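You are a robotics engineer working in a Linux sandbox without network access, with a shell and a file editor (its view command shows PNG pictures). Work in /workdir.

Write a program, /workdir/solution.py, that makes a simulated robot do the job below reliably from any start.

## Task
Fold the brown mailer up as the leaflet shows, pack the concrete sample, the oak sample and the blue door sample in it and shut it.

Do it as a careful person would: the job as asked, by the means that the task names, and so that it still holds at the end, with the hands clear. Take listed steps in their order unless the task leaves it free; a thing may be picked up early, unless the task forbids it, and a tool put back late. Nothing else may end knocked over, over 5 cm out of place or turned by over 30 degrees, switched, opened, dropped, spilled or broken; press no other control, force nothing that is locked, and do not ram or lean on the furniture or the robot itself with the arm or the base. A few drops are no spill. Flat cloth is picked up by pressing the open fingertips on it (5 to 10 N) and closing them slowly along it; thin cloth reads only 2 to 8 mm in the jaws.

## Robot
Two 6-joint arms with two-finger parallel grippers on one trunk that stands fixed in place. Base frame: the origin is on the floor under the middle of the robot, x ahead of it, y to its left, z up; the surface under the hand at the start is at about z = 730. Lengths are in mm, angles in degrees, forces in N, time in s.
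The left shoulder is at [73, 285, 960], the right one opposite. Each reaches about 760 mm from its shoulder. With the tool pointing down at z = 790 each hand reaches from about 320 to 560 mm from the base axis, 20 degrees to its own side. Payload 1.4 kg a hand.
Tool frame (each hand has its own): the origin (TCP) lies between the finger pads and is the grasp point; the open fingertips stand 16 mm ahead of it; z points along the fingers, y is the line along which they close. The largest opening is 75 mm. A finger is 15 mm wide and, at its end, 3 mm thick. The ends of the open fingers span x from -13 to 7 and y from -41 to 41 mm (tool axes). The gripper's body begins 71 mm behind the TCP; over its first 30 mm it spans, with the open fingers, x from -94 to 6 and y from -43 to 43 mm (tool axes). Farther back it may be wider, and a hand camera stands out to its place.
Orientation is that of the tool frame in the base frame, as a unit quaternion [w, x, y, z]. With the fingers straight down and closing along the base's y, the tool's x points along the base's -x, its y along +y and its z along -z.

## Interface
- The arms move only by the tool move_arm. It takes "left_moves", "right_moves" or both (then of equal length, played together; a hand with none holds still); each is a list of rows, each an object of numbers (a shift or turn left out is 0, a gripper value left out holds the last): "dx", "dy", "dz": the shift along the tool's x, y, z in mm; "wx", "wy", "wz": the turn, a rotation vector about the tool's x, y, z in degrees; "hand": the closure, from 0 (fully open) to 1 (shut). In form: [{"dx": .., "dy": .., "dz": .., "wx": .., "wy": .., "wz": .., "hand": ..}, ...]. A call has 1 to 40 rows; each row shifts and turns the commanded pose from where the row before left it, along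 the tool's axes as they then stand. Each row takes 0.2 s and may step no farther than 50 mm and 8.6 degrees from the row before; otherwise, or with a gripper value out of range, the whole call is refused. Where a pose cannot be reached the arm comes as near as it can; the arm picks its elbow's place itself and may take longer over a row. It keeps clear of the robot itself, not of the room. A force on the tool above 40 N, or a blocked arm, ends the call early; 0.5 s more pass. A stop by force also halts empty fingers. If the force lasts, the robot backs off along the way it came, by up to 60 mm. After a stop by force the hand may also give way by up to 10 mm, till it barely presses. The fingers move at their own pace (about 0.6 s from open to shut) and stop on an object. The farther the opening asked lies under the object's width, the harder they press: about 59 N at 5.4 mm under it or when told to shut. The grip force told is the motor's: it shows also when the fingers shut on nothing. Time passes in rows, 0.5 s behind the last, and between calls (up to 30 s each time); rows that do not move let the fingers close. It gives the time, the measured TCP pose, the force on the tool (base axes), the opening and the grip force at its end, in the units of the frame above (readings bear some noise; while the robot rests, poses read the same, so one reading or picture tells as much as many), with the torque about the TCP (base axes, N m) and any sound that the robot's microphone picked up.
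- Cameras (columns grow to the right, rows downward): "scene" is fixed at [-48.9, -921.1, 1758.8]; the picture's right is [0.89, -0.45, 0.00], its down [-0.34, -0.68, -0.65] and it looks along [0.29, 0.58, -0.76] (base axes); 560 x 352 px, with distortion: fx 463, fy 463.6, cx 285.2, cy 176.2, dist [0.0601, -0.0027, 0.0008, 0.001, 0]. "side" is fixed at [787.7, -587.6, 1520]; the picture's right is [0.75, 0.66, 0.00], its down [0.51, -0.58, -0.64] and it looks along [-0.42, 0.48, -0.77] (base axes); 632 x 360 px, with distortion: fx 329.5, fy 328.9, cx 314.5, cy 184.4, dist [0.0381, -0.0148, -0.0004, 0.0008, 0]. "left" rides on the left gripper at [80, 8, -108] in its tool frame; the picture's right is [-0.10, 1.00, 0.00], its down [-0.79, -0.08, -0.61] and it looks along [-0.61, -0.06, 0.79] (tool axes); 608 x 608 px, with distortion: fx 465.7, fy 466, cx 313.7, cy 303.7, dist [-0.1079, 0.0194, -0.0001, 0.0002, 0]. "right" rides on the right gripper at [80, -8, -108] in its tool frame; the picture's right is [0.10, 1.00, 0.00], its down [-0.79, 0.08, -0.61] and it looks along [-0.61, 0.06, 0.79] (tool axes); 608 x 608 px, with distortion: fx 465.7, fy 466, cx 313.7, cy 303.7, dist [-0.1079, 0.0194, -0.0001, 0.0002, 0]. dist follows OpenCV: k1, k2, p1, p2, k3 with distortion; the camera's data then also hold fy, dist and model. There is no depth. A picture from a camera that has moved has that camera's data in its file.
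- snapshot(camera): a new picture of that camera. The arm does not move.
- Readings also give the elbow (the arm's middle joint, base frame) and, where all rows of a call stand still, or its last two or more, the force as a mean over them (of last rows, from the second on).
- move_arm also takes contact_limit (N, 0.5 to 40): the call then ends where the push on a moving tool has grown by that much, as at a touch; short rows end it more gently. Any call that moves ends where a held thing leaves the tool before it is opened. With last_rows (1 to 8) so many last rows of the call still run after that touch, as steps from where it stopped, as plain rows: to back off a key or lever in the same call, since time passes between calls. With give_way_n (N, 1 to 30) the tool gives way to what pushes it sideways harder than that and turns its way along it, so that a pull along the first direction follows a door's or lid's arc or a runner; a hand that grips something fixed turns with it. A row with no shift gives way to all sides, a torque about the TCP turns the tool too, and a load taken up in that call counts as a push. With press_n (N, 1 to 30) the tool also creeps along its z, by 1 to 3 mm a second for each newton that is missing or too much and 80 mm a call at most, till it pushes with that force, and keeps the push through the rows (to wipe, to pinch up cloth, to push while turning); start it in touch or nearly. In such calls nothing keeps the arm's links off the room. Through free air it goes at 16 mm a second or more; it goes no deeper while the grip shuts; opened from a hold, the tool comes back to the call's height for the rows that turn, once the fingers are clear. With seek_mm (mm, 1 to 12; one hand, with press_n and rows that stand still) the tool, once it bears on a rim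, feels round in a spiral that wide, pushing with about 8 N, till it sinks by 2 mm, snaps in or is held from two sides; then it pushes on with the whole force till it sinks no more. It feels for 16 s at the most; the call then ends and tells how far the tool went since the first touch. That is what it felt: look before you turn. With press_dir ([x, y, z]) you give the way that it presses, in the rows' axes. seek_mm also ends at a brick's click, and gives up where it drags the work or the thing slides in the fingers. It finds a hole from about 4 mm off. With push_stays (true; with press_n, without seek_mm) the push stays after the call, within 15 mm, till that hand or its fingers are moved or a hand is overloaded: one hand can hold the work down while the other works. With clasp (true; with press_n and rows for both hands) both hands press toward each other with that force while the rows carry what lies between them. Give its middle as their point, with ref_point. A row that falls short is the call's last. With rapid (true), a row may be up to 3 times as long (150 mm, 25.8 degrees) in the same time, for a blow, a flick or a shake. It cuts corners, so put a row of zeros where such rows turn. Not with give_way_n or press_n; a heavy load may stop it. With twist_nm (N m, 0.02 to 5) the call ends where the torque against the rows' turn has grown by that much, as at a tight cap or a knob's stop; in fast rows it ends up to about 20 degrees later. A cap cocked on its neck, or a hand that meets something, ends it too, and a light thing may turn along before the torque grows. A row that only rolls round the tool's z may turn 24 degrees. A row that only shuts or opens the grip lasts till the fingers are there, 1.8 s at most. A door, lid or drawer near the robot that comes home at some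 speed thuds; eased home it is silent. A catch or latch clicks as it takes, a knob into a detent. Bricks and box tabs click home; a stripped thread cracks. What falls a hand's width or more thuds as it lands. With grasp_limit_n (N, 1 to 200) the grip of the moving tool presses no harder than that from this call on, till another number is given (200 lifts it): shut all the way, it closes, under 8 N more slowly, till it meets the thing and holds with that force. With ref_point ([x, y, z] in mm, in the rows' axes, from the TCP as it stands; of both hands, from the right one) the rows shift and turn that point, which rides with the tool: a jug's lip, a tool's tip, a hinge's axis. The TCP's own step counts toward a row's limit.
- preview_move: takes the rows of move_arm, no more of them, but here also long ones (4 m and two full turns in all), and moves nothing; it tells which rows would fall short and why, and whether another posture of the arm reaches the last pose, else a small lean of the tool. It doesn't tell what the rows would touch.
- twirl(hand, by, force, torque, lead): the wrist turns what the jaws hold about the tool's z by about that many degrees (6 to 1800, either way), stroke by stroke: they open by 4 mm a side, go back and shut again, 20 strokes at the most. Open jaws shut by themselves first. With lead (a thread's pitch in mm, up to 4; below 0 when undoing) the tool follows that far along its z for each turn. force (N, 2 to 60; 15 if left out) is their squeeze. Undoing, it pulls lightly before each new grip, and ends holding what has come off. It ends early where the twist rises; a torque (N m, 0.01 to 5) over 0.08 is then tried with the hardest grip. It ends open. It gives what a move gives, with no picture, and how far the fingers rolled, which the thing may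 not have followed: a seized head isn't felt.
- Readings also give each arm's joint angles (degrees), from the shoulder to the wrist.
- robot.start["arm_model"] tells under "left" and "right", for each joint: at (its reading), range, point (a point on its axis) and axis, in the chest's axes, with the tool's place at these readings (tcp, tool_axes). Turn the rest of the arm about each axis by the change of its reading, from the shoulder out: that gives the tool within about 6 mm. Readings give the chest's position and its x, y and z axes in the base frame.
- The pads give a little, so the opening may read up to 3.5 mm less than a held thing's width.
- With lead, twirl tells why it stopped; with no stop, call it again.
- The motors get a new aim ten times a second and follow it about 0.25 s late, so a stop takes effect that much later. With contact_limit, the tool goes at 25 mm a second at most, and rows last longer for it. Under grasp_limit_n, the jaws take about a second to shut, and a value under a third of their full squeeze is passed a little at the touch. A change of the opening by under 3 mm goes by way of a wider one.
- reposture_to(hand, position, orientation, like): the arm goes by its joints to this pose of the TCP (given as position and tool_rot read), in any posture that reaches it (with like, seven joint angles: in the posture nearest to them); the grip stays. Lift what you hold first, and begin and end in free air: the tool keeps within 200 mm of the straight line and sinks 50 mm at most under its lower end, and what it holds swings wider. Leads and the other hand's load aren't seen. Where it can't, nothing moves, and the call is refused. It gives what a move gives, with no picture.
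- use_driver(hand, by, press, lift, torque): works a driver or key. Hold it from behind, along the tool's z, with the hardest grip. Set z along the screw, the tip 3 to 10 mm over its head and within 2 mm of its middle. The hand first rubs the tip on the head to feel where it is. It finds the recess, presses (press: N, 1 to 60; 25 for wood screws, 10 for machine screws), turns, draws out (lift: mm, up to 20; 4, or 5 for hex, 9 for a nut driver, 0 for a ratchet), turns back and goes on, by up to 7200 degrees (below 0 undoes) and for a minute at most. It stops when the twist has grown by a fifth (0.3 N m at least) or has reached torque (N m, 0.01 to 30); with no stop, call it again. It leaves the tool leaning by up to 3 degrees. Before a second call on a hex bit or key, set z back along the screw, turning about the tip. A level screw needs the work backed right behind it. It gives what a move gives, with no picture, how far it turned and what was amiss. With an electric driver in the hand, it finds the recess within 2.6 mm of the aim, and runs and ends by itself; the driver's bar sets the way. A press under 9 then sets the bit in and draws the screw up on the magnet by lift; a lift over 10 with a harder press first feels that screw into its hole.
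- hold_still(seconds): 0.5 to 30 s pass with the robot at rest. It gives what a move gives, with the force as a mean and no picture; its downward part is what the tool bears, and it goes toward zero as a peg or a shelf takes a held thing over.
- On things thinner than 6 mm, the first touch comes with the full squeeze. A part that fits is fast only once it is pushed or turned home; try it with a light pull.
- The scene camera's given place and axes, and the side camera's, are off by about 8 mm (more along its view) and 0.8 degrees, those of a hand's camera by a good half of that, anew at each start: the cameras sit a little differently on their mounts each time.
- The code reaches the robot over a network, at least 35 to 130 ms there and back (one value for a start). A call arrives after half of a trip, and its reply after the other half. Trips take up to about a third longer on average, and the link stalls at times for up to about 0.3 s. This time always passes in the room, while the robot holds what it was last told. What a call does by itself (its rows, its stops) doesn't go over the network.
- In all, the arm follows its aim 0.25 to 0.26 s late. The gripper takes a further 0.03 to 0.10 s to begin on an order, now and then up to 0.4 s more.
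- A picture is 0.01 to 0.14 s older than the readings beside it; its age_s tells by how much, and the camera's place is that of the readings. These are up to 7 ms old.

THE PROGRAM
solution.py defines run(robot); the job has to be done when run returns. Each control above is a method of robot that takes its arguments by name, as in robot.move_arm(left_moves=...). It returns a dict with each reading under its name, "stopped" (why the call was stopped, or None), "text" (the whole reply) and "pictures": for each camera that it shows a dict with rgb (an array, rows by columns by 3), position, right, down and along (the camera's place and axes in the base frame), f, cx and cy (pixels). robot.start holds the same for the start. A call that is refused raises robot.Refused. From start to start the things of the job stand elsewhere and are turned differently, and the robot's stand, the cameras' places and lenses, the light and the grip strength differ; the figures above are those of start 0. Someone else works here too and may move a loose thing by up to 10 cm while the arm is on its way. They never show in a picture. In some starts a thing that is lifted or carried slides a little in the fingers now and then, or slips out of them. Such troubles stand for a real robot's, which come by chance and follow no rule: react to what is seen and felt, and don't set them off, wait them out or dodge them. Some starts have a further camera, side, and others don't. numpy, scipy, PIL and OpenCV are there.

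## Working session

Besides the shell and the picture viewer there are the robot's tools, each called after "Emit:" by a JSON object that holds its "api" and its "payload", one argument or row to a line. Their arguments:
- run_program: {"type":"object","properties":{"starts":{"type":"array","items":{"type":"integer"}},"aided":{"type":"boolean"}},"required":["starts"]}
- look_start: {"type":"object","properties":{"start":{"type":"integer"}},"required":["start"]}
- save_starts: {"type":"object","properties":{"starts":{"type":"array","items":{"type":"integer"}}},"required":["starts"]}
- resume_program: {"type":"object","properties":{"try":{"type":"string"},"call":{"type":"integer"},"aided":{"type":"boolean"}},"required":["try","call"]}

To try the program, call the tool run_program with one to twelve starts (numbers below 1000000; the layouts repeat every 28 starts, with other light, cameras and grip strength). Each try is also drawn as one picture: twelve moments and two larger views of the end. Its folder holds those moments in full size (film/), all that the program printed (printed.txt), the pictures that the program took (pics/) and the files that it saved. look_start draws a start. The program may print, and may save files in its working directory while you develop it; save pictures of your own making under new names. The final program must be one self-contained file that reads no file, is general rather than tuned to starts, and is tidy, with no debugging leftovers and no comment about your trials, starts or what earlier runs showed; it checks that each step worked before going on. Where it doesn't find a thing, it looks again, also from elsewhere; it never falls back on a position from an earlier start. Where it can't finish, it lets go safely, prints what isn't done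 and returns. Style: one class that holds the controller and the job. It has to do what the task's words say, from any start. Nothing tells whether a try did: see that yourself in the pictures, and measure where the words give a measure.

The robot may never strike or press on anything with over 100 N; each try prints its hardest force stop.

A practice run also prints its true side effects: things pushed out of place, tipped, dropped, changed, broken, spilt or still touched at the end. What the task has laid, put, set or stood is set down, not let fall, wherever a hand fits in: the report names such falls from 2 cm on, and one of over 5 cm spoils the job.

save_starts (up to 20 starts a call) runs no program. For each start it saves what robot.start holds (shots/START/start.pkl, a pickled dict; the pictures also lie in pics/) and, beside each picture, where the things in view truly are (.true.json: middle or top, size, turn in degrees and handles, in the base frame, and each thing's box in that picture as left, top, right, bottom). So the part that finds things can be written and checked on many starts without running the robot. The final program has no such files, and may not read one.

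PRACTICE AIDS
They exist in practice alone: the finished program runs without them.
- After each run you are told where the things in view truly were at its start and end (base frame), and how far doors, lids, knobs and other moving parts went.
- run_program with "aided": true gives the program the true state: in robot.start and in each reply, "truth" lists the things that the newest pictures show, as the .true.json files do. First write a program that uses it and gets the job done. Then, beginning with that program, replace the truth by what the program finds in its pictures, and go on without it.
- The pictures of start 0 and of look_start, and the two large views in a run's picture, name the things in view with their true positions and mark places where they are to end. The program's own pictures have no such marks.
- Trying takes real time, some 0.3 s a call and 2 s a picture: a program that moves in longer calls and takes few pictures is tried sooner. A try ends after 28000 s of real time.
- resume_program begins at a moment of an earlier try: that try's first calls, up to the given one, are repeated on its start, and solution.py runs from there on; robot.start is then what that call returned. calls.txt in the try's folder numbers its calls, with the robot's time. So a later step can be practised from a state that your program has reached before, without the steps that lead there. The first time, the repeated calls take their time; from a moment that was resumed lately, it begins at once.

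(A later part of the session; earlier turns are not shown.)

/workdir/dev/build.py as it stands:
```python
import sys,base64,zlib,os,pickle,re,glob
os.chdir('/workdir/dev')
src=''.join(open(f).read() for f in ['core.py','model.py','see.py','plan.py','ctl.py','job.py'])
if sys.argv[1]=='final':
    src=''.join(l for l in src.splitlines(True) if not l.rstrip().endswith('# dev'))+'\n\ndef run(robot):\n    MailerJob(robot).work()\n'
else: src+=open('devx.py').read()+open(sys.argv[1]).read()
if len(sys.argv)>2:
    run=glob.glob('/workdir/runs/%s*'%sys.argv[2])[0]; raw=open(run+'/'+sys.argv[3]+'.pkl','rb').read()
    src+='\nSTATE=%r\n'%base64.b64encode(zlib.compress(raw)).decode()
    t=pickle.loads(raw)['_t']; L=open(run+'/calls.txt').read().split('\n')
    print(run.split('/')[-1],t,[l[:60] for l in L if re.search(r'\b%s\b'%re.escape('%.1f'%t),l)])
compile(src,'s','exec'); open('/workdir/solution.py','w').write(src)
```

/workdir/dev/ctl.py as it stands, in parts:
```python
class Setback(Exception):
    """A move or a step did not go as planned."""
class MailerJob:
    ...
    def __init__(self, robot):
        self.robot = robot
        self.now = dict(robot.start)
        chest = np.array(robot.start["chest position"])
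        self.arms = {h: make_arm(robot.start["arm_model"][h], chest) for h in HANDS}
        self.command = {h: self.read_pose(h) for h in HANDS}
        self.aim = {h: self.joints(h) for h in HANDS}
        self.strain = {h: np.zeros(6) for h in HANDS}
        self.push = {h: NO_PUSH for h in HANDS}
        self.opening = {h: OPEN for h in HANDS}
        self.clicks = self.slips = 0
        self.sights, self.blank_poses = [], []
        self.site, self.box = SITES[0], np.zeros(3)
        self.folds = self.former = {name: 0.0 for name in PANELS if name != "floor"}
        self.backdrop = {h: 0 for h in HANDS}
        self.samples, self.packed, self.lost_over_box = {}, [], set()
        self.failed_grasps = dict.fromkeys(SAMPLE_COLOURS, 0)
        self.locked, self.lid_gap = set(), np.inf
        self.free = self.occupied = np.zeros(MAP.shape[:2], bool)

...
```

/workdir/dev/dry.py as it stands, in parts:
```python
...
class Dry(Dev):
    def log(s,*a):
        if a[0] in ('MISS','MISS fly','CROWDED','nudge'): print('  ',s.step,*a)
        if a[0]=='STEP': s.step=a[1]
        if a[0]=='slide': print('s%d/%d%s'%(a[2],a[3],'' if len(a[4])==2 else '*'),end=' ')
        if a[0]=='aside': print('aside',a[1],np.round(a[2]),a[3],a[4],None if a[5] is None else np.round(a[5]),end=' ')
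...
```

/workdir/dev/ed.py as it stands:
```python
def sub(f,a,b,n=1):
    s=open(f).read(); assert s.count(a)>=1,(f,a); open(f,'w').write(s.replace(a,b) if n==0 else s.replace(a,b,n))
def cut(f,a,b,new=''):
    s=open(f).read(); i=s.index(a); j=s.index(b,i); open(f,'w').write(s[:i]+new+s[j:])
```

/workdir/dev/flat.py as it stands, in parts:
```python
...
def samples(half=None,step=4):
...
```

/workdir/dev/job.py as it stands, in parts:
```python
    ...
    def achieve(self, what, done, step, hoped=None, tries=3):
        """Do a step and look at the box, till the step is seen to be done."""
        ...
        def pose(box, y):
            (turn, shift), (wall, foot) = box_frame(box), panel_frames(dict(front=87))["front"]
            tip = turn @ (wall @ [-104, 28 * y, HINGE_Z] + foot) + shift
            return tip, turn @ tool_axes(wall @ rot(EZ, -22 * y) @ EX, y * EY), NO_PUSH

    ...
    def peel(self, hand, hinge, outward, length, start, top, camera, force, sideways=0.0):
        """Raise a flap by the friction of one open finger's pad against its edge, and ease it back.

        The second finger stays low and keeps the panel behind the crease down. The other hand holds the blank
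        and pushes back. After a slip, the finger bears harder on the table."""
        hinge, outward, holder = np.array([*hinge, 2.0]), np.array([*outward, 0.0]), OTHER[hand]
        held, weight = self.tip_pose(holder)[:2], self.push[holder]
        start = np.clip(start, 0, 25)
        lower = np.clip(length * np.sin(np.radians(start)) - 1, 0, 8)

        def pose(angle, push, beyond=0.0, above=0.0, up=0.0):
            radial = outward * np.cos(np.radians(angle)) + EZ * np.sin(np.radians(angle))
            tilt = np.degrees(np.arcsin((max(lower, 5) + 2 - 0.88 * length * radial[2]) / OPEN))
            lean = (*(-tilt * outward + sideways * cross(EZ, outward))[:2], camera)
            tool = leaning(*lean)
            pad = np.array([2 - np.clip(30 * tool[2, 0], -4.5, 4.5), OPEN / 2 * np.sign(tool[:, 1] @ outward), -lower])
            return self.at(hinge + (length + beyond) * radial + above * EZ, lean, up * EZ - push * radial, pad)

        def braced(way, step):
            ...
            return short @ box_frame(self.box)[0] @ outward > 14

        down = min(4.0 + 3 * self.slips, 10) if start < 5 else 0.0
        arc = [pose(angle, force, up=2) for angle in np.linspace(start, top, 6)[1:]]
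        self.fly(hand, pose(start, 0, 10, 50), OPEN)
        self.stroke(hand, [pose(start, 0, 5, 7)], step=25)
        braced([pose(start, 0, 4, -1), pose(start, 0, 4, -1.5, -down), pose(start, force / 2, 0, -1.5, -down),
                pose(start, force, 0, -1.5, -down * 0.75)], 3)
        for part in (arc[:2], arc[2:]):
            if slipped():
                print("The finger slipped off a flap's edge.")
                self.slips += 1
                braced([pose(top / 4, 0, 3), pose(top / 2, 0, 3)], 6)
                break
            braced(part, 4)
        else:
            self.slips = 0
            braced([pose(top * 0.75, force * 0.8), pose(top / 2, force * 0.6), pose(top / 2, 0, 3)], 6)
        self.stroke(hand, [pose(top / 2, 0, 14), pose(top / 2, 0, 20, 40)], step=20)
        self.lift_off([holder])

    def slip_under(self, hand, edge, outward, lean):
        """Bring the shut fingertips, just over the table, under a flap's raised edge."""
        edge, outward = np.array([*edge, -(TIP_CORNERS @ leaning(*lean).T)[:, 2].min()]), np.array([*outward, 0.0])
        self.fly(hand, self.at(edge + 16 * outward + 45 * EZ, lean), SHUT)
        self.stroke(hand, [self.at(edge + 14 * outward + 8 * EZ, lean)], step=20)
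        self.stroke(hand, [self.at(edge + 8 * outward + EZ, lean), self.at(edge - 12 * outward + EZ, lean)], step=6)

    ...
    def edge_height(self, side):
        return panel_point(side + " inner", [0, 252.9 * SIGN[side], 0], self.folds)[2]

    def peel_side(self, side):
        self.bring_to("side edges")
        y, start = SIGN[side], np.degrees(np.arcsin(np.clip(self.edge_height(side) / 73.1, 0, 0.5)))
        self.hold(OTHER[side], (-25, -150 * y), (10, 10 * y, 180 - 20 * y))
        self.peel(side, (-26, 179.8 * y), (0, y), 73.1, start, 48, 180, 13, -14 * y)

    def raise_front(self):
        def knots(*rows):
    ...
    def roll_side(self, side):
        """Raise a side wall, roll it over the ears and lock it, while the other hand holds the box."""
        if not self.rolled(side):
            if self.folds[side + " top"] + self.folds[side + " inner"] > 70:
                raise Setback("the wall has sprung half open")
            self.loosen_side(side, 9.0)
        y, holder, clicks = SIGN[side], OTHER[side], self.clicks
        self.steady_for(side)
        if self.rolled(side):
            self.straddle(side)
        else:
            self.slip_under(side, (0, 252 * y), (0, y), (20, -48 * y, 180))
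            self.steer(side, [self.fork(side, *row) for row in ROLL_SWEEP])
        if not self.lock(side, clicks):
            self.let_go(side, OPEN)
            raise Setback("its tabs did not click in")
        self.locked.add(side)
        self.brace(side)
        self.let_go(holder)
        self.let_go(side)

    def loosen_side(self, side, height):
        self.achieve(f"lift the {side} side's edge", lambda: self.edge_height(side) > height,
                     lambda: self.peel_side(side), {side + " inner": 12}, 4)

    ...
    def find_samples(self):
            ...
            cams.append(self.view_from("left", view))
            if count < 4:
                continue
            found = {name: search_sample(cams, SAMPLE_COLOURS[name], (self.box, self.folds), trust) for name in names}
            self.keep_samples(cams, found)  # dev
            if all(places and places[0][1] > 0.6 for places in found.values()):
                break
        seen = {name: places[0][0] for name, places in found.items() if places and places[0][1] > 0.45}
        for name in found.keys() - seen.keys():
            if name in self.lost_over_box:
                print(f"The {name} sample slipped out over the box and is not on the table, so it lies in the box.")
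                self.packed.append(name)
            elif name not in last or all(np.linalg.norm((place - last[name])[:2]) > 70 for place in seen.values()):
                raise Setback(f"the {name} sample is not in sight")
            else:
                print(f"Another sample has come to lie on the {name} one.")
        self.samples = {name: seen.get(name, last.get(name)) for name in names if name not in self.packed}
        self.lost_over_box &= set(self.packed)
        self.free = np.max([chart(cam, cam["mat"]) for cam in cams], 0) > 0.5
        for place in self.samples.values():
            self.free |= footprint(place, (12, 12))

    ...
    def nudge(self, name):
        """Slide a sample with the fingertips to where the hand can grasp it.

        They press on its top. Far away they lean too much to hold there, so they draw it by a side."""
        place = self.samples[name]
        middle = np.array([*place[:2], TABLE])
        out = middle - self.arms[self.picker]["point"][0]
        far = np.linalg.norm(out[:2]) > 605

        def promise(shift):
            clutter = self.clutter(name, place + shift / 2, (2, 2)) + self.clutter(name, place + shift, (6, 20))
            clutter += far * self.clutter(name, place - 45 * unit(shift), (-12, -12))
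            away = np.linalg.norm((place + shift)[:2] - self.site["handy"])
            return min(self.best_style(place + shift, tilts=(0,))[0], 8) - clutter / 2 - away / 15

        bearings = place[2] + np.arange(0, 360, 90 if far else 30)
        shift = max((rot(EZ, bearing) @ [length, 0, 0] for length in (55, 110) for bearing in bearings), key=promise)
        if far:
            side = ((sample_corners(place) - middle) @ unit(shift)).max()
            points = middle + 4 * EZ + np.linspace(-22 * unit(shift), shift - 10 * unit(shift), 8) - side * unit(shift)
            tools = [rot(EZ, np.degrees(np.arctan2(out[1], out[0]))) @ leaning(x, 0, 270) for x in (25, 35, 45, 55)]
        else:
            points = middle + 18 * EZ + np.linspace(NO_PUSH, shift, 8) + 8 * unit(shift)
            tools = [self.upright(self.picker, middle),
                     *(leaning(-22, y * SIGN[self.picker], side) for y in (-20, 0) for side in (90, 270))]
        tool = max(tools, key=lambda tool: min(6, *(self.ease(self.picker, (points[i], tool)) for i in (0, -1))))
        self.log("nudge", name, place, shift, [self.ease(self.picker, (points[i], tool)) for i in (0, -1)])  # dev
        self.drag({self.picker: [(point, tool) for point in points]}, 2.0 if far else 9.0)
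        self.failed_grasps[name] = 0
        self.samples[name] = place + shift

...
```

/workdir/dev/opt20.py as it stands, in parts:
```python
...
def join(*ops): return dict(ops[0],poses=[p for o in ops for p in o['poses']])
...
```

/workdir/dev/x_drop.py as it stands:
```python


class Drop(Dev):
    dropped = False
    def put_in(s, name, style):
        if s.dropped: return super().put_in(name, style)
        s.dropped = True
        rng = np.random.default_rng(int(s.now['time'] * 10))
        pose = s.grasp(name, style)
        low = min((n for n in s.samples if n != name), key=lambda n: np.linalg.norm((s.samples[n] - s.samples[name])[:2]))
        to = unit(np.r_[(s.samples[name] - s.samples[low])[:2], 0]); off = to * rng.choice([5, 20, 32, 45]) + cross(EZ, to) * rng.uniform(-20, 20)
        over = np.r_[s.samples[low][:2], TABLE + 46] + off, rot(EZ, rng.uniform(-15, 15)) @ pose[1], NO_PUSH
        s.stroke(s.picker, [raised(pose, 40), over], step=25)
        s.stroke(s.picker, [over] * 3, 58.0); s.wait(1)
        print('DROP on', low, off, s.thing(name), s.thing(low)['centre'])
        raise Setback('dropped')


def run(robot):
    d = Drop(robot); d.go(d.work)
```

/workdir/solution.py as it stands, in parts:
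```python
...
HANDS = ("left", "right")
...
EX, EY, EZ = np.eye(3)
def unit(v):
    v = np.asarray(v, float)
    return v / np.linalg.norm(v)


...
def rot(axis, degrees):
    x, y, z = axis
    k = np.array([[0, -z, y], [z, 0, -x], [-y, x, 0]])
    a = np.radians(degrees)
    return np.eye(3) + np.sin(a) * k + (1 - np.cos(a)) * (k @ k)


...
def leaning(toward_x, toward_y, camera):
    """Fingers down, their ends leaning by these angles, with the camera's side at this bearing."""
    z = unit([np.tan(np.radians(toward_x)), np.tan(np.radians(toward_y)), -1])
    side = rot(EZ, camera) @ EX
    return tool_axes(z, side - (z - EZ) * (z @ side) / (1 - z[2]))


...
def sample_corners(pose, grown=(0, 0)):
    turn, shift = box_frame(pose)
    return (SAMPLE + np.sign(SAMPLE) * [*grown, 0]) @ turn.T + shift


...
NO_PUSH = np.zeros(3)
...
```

```bash
cd /workdir/dev; cat > c.py <<'EOF'
from ed import *
sub('job.py','''        for name in found.keys() - seen.keys():
            if name in self.lost_over_box:
                print(f"The {name} sample slipped out over the box and is not on the table, so it lies in the box.")
                self.packed.append(name)
            elif name not in last or all(np.linalg.norm((place - last[name])[:2]) > 70 for place in seen.values()):
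                raise Setback(f"the {name} sample is not in sight")
            else:
                print(f"Another sample has come to lie on the {name} one.")
        self.samples = {name: seen.get(name, last.get(name)) for name in names if name not in self.packed}
''','''        for name in found.keys() - seen.keys():
            hints = [*(place for place, shows in found[name] if shows > 0.3), last[name]] if name in last else []
            heaped = [hint for hint in hints if any(np.linalg.norm((hint - place)[:2]) < 70 for place in seen.values())]
            if name in self.lost_over_box:
                print(f"The {name} sample slipped out over the box and is not on the table, so it lies in the box.")
                self.packed.append(name)
            elif heaped:
                print(f"The {name} sample lies on or under another one.")
                seen[name] = heaped[0]
            else:
                raise Setback(f"the {name} sample is not in sight")
        self.samples = {name: seen[name] for name in names if name in seen}
''')
sub('job.py','''        They press on its top. Far away they lean too much to hold there, so they draw it by a side."""
''','''        They press on its top. They push it by a side off another sample, and far away, where they lean too much."""
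''')
sub('job.py','''        far = np.linalg.norm(out[:2]) > 605

''','''        far = np.linalg.norm(out[:2]) > 605
        stacked = sum(np.linalg.norm((other - place)[:2]) < 25 for other in self.samples.values()) > 1
        by_side = far or stacked

''')
sub('job.py','clutter += far * self.clutter','clutter += by_side * self.clutter')
sub('job.py','np.arange(0, 360, 90 if far else 30)','np.arange(0, 360, 90 if by_side else 30)')
sub('job.py','''        if far:
            side = ((sample_corners(place) - middle) @ unit(shift)).max()
            points = middle + 4 * EZ + np.linspace(-22 * unit(shift), shift - 10 * unit(shift), 8) - side * unit(shift)
            tools = [rot(EZ, np.degrees(np.arctan2(out[1], out[0]))) @ leaning(x, 0, 270) for x in (25, 35, 45, 55)]
        else:
            points = middle + 18 * EZ + np.linspace(NO_PUSH, shift, 8) + 8 * unit(shift)
''','''        if by_side:
            side = middle - ((sample_corners(place) - middle) @ unit(shift)).max() * unit(shift)
            points = side + (22 if stacked else 4) * EZ + np.linspace(-22 * unit(shift), shift - 10 * unit(shift), 8)
        else:
            points = middle + 18 * EZ + np.linspace(NO_PUSH, shift, 8) + 8 * unit(shift)
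        if far:
            tools = [rot(EZ, np.degrees(np.arctan2(out[1], out[0]))) @ leaning(x, 0, 270) for x in (25, 35, 45, 55)]
        else:
''')
sub('job.py','2.0 if far else 9.0','2.0 if by_side else 9.0')
# peel count
sub('job.py','''        and pushes back. After a slip, the finger bears harder on the table."""''','''        and pushes back. After a slip, the finger bears harder on the table."""''')
sub('job.py','''        self.peel(side, (-26, 179.8 * y), (0, y), 73.1, start, 48, 180, 13, -14 * y)
''','''        self.peel(side, (-26, 179.8 * y), (0, y), 73.1, start, 48, 180, 13, -14 * y)
        self.peels[side] += not self.slips
''')
sub('job.py','''        self.achieve(f"lift the {side} side's edge", lambda: self.edge_height(side) > height,
''','''        """Peel a side till its edge stands clear of the table. More than two clean peels would crease it too far."""
        self.achieve(f"lift the {side} side's edge", lambda: self.edge_height(side) > height or self.peels[side] > 1,
''')
sub('job.py','''            self.slip_under(side, (0, 252 * y), (0, y), (20, -48 * y, 180))
''','''            self.peels[side] = 0
            self.slip_under(side, (0, 252 * y), (0, y), (20, -48 * y, 180))
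''')
sub('ctl.py','''        self.clicks = self.slips = 0
''','''        self.clicks, self.slips, self.peels = 0, 0, dict.fromkeys(HANDS, 0)
''')
EOF
python c.py; python build.py final; awk 'length>120' /workdir/solution.py; grep -n -B3 -A12 "STEP lift the left side" /workdir/runs/073_start71/log.txt | grep -E "LOOK|slipped|braced" | cut -c1-200 | head -40; grep -c slipped /workdir/runs/073_start71/printed.txt /workdir/runs/084_start76/printed.txt /workdir/runs/087_start104/printed.txt
```

```text
245-567 LOOK 16 [442.1 -98.7  26.8] off [-7.4 -7.8  0.2] n [0.] front=78-1 Lfe=36+36 back=69+1 Lbe=93-1
257-584 LOOK 17 [ 432.5 -130.8    0.7] off [ -2.7 -10.2   0.3] n [0.] front=86-0 Lfe=36+36 back=69+1
270-612 LOOK 18 [ 431.3 -130.4    0.9] off [ -2.5 -10.5   0.1] n [0.1] front=86+0 Lfe=36+36 back=68+1 Li=0+1
276-624    peel_side>peel>braced l(-22 212 9) e(-2 -4 3) F(1 11 7) w75 r(-27 -150 1) e(-2 0 -4) F(0 -4 20) w0 front=85 
278-626    peel_side>peel>braced l(-16 157 20) e(1 -41 -17) F(-2 2 3) w74 r(-27 -151 1) e(-2 -1 -4) F(-1 -4 20) w0 box(-4 -10 1) Lfe=47 Lo=1 Li=-1 Lbe=121 
279-628    peel_side>peel>braced l(-19 210 22) e(-0 -3 -3) F(-1 1 -0) w75 r(-27 -152 1) e(-2 -2 -4) F(-0 1 22) w0 front=83 Lfe=37 Lo=0 Lt=1 Li=0 Lbe=93 
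284-640 LOOK 19 [ 429.3 -128.4    1.8] off [ -2.7 -11.5   0.2] n [0.1] front=83+3 Lfe=37+35 back=68+1 Li=0+1
290-652    peel_side>peel>braced l(-24 213 8) e(-4 -2 2) F(-0 13 4) w75 r(-29 -150 1) e(-4 -0 -4) F(1 -5 19) w0  
292-654    peel_side>peel>braced l(-14 157 20) e(4 -41 -16) F(2 -2 1) w74 r(-29 -151 1) e(-4 -1 -4) F(1 -2 18) w0 box(-8 -10 2) Lfe=47 Lo=1 Lt=0 Li=-1 Lbe=129 
293-656    peel_side>peel>braced l(-18 211 24) e(0 -2 -0) F(3 -0 -1) w74 r(-29 -152 0) e(-4 -2 -5) F(-0 -2 22) w0 Lfe=46 Lo=0 Li=0 Lbe=93 
298-668 LOOK 20 [ 423.9 -127.2    3.5] off [ -2.6 -11.7   0.5] n [0.1] front=83+3 Lfe=46+25 back=67+1 Li=0+2
304-679    peel_side>peel>braced l(-23 211 9) e(-3 -4 3) F(2 10 4) w75 r(-28 -151 1) e(-3 -1 -4) F(2 -6 18) w0  
306-682    peel_side>peel>braced l(-19 195 36) e(-2 -3 -0) F(4 7 6) w75 r(-29 -152 1) e(-4 -2 -4) F(-1 -4 22) w0 front=84 Lfe=83 Lt=14 Li=32 
307-684    peel_side>peel>braced l(-18 216 24) e(-0 3 -0) F(2 -2 -2) w74 r(-28 -153 1) e(-3 -3 -4) F(-0 -1 19) w0 box(-5 -11 0) front=85 Lfe=47 Lt=2 Li=12 
/workdir/runs/073_start71/printed.txt:0
/workdir/runs/084_start76/printed.txt:4
/workdir/runs/087_start104/printed.txt:3
```

```bash
cd /workdir/dev; cat > c.py <<'EOF'
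from ed import *
sub('job.py','''        for part in (arc[:2], arc[2:]):
''','''        back = [pose(top * 0.75, force * 0.8), pose(top / 2, force * 0.6), pose(top / 2, 0, 3)]
        for part, step in ((arc[:2], 4), (arc[2:], 4), (back, 6)):
''')
sub('job.py','''            braced(part, 4)
        else:
            self.slips = 0
            braced([pose(top * 0.75, force * 0.8), pose(top / 2, force * 0.6), pose(top / 2, 0, 3)], 6)
''','''            braced(part, step)
        else:
            self.slips = 0
''')
EOF
python c.py; cd /workdir/runs; python - <<'EOF'
import glob,re,collections
# distribution of the outward error at the top of clean peels
v=collections.defaultdict(list)
for f in glob.glob('08[2-9]_*/log.txt'):
    L=open(f).read().split('\n'); i=0
    while i<len(L):
        if 'peel>braced' in L[i]:
            j=i
            while 'peel>braced' in L[j]: j+=1
            if j-i==4:
                m=re.search(r'(peel_\w+)>peel>braced (\w)\(.*?\) e\((\S+) (\S+) (\S+)\)',L[i+2])
                k=m[1]; e=[float(m[k_]) for k_ in (3,4,5)]
                o={'peel_tuck':-e[0],'peel_front':e[0],'peel_side':-e[1] if m[2]=='l' else e[1]}[k]
                v[k].append(o)
            i=j
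        else: i+=1
for k in v: s=sorted(v[k]); print(k,len(s),s[:3],s[-8:])
EOF
cd /workdir/dev; timeout 500 python dry.py 25 2>&1 | tail -5; python build.py x_drop.py
```

```text
peel_tuck 58 [-2.0, -2.0, -2.0] [18.0, 21.0, 21.0, 22.0, 22.0, 22.0, 23.0, 30.0]
peel_front 50 [2.0, 2.0, 3.0] [6.0, 6.0, 6.0, 7.0, 7.0, 7.0, 37.0, 53.0]
peel_side 101 [-0.0, -0.0, 0.0] [4.0, 5.0, 5.0, 5.0, 5.0, 8.0, 42.0, 43.0]
start 25
aside blue [454.  40.  11.] 56 (0, 28, 0) [456. 210. -13.] aside oak [318.  38. -32.] 30 (0, 14, 0) [552. 190. -13.] s3/21 s19/19 s17/17 The mailer is folded, packed and shut.
789 s sim 9 s cpu
```

```bash
cd /workdir/runs; python - <<'EOF'
import glob,re
n=0
for f in sorted(glob.glob('08[2-9]_*/log.txt')):
    L=open(f).read().split('\n'); i=0
    while i<len(L):
        if 'peel>braced' in L[i]:
            j=i
            while 'peel>braced' in L[j]: j+=1
            if j-i==4 and 'peel_tuck' in L[i]:
                m=re.search(r'(peel_\w+)>peel>braced (\w)\(.*?\) e\((\S+) (\S+) (\S+)\)',L[i+2])
                if -float(m[3])>10:
                    n+=1
                    print(f,m[3],[l for l in L[j:] if 'LOOK' in l][0][-16:])
                    if n<3: print('\n'.join(x[:200] for x in L[i:j]))
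            i=j
        else: i+=1
EOF
```

```text
084_start48/log.txt -22 n [0.2] tuck=6+1
322    peel_tuck>peel>braced r(278 33 4) e(-4 1 0) F(12 2 4) w75 l(-14 -4 -2) e(-4 -4 -7) F(-9 -2 25) w0  
324    peel_tuck>peel>braced r(276 32 15) e(-4 0 -1) F(13 0 2) w75 l(-14 -4 -2) e(-4 -4 -7) F(-10 -1 27) w0 lid=3 tuck=6 
325    peel_tuck>peel>braced r(248 34 21) e(-22 2 -9) F(-1 -1 1) w75 l(-14 -5 -3) e(-4 -5 -8) F(-10 -1 28) w0 lid=0 
327    peel_tuck>peel>braced r(280 32 18) e(-1 -0 -1) F(0 0 -0) w75 l(-16 -6 -4) e(-6 -6 -9) F(-5 -1 25) w0  
084_start76/log.txt -30  [0.2] tuck=13+2
334    peel_tuck>peel>braced r(280 32 3) e(-3 0 -1) F(13 -1 1) w75 l(-12 -5 -1) e(-2 -5 -6) F(-10 -1 26) w0  
335    peel_tuck>peel>braced r(278 32 15) e(-2 -0 -1) F(13 1 -0) w75 l(-13 -5 0) e(-3 -5 -5) F(-9 -1 27) w0 lid=3 tuck=7 
337    peel_tuck>peel>braced r(240 34 19) e(-30 2 -11) F(1 0 0) w75 l(-13 -4 -0) e(-3 -4 -5) F(-10 -2 27) w0 lid=0 tuck=13 
339    peel_tuck>peel>braced r(281 31 19) e(-1 -1 -0) F(-1 0 -0) w75 l(-15 -6 -3) e(-5 -6 -8) F(-6 -2 27) w0  
085_start48/log.txt -12  [0.2] tuck=10+1
086_start104/log.txt -18  [0.3] tuck=12+1
086_start188/log.txt -21  [0.2] tuck=11+1
087_start104/log.txt -22 n [0.3] tuck=9+0
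087_start188/log.txt -23  [0.2] tuck=13+1
088_start188/log.txt -22  [0.2] tuck=10+1
089_start104/log.txt -21  [0.3] tuck=10+1
```

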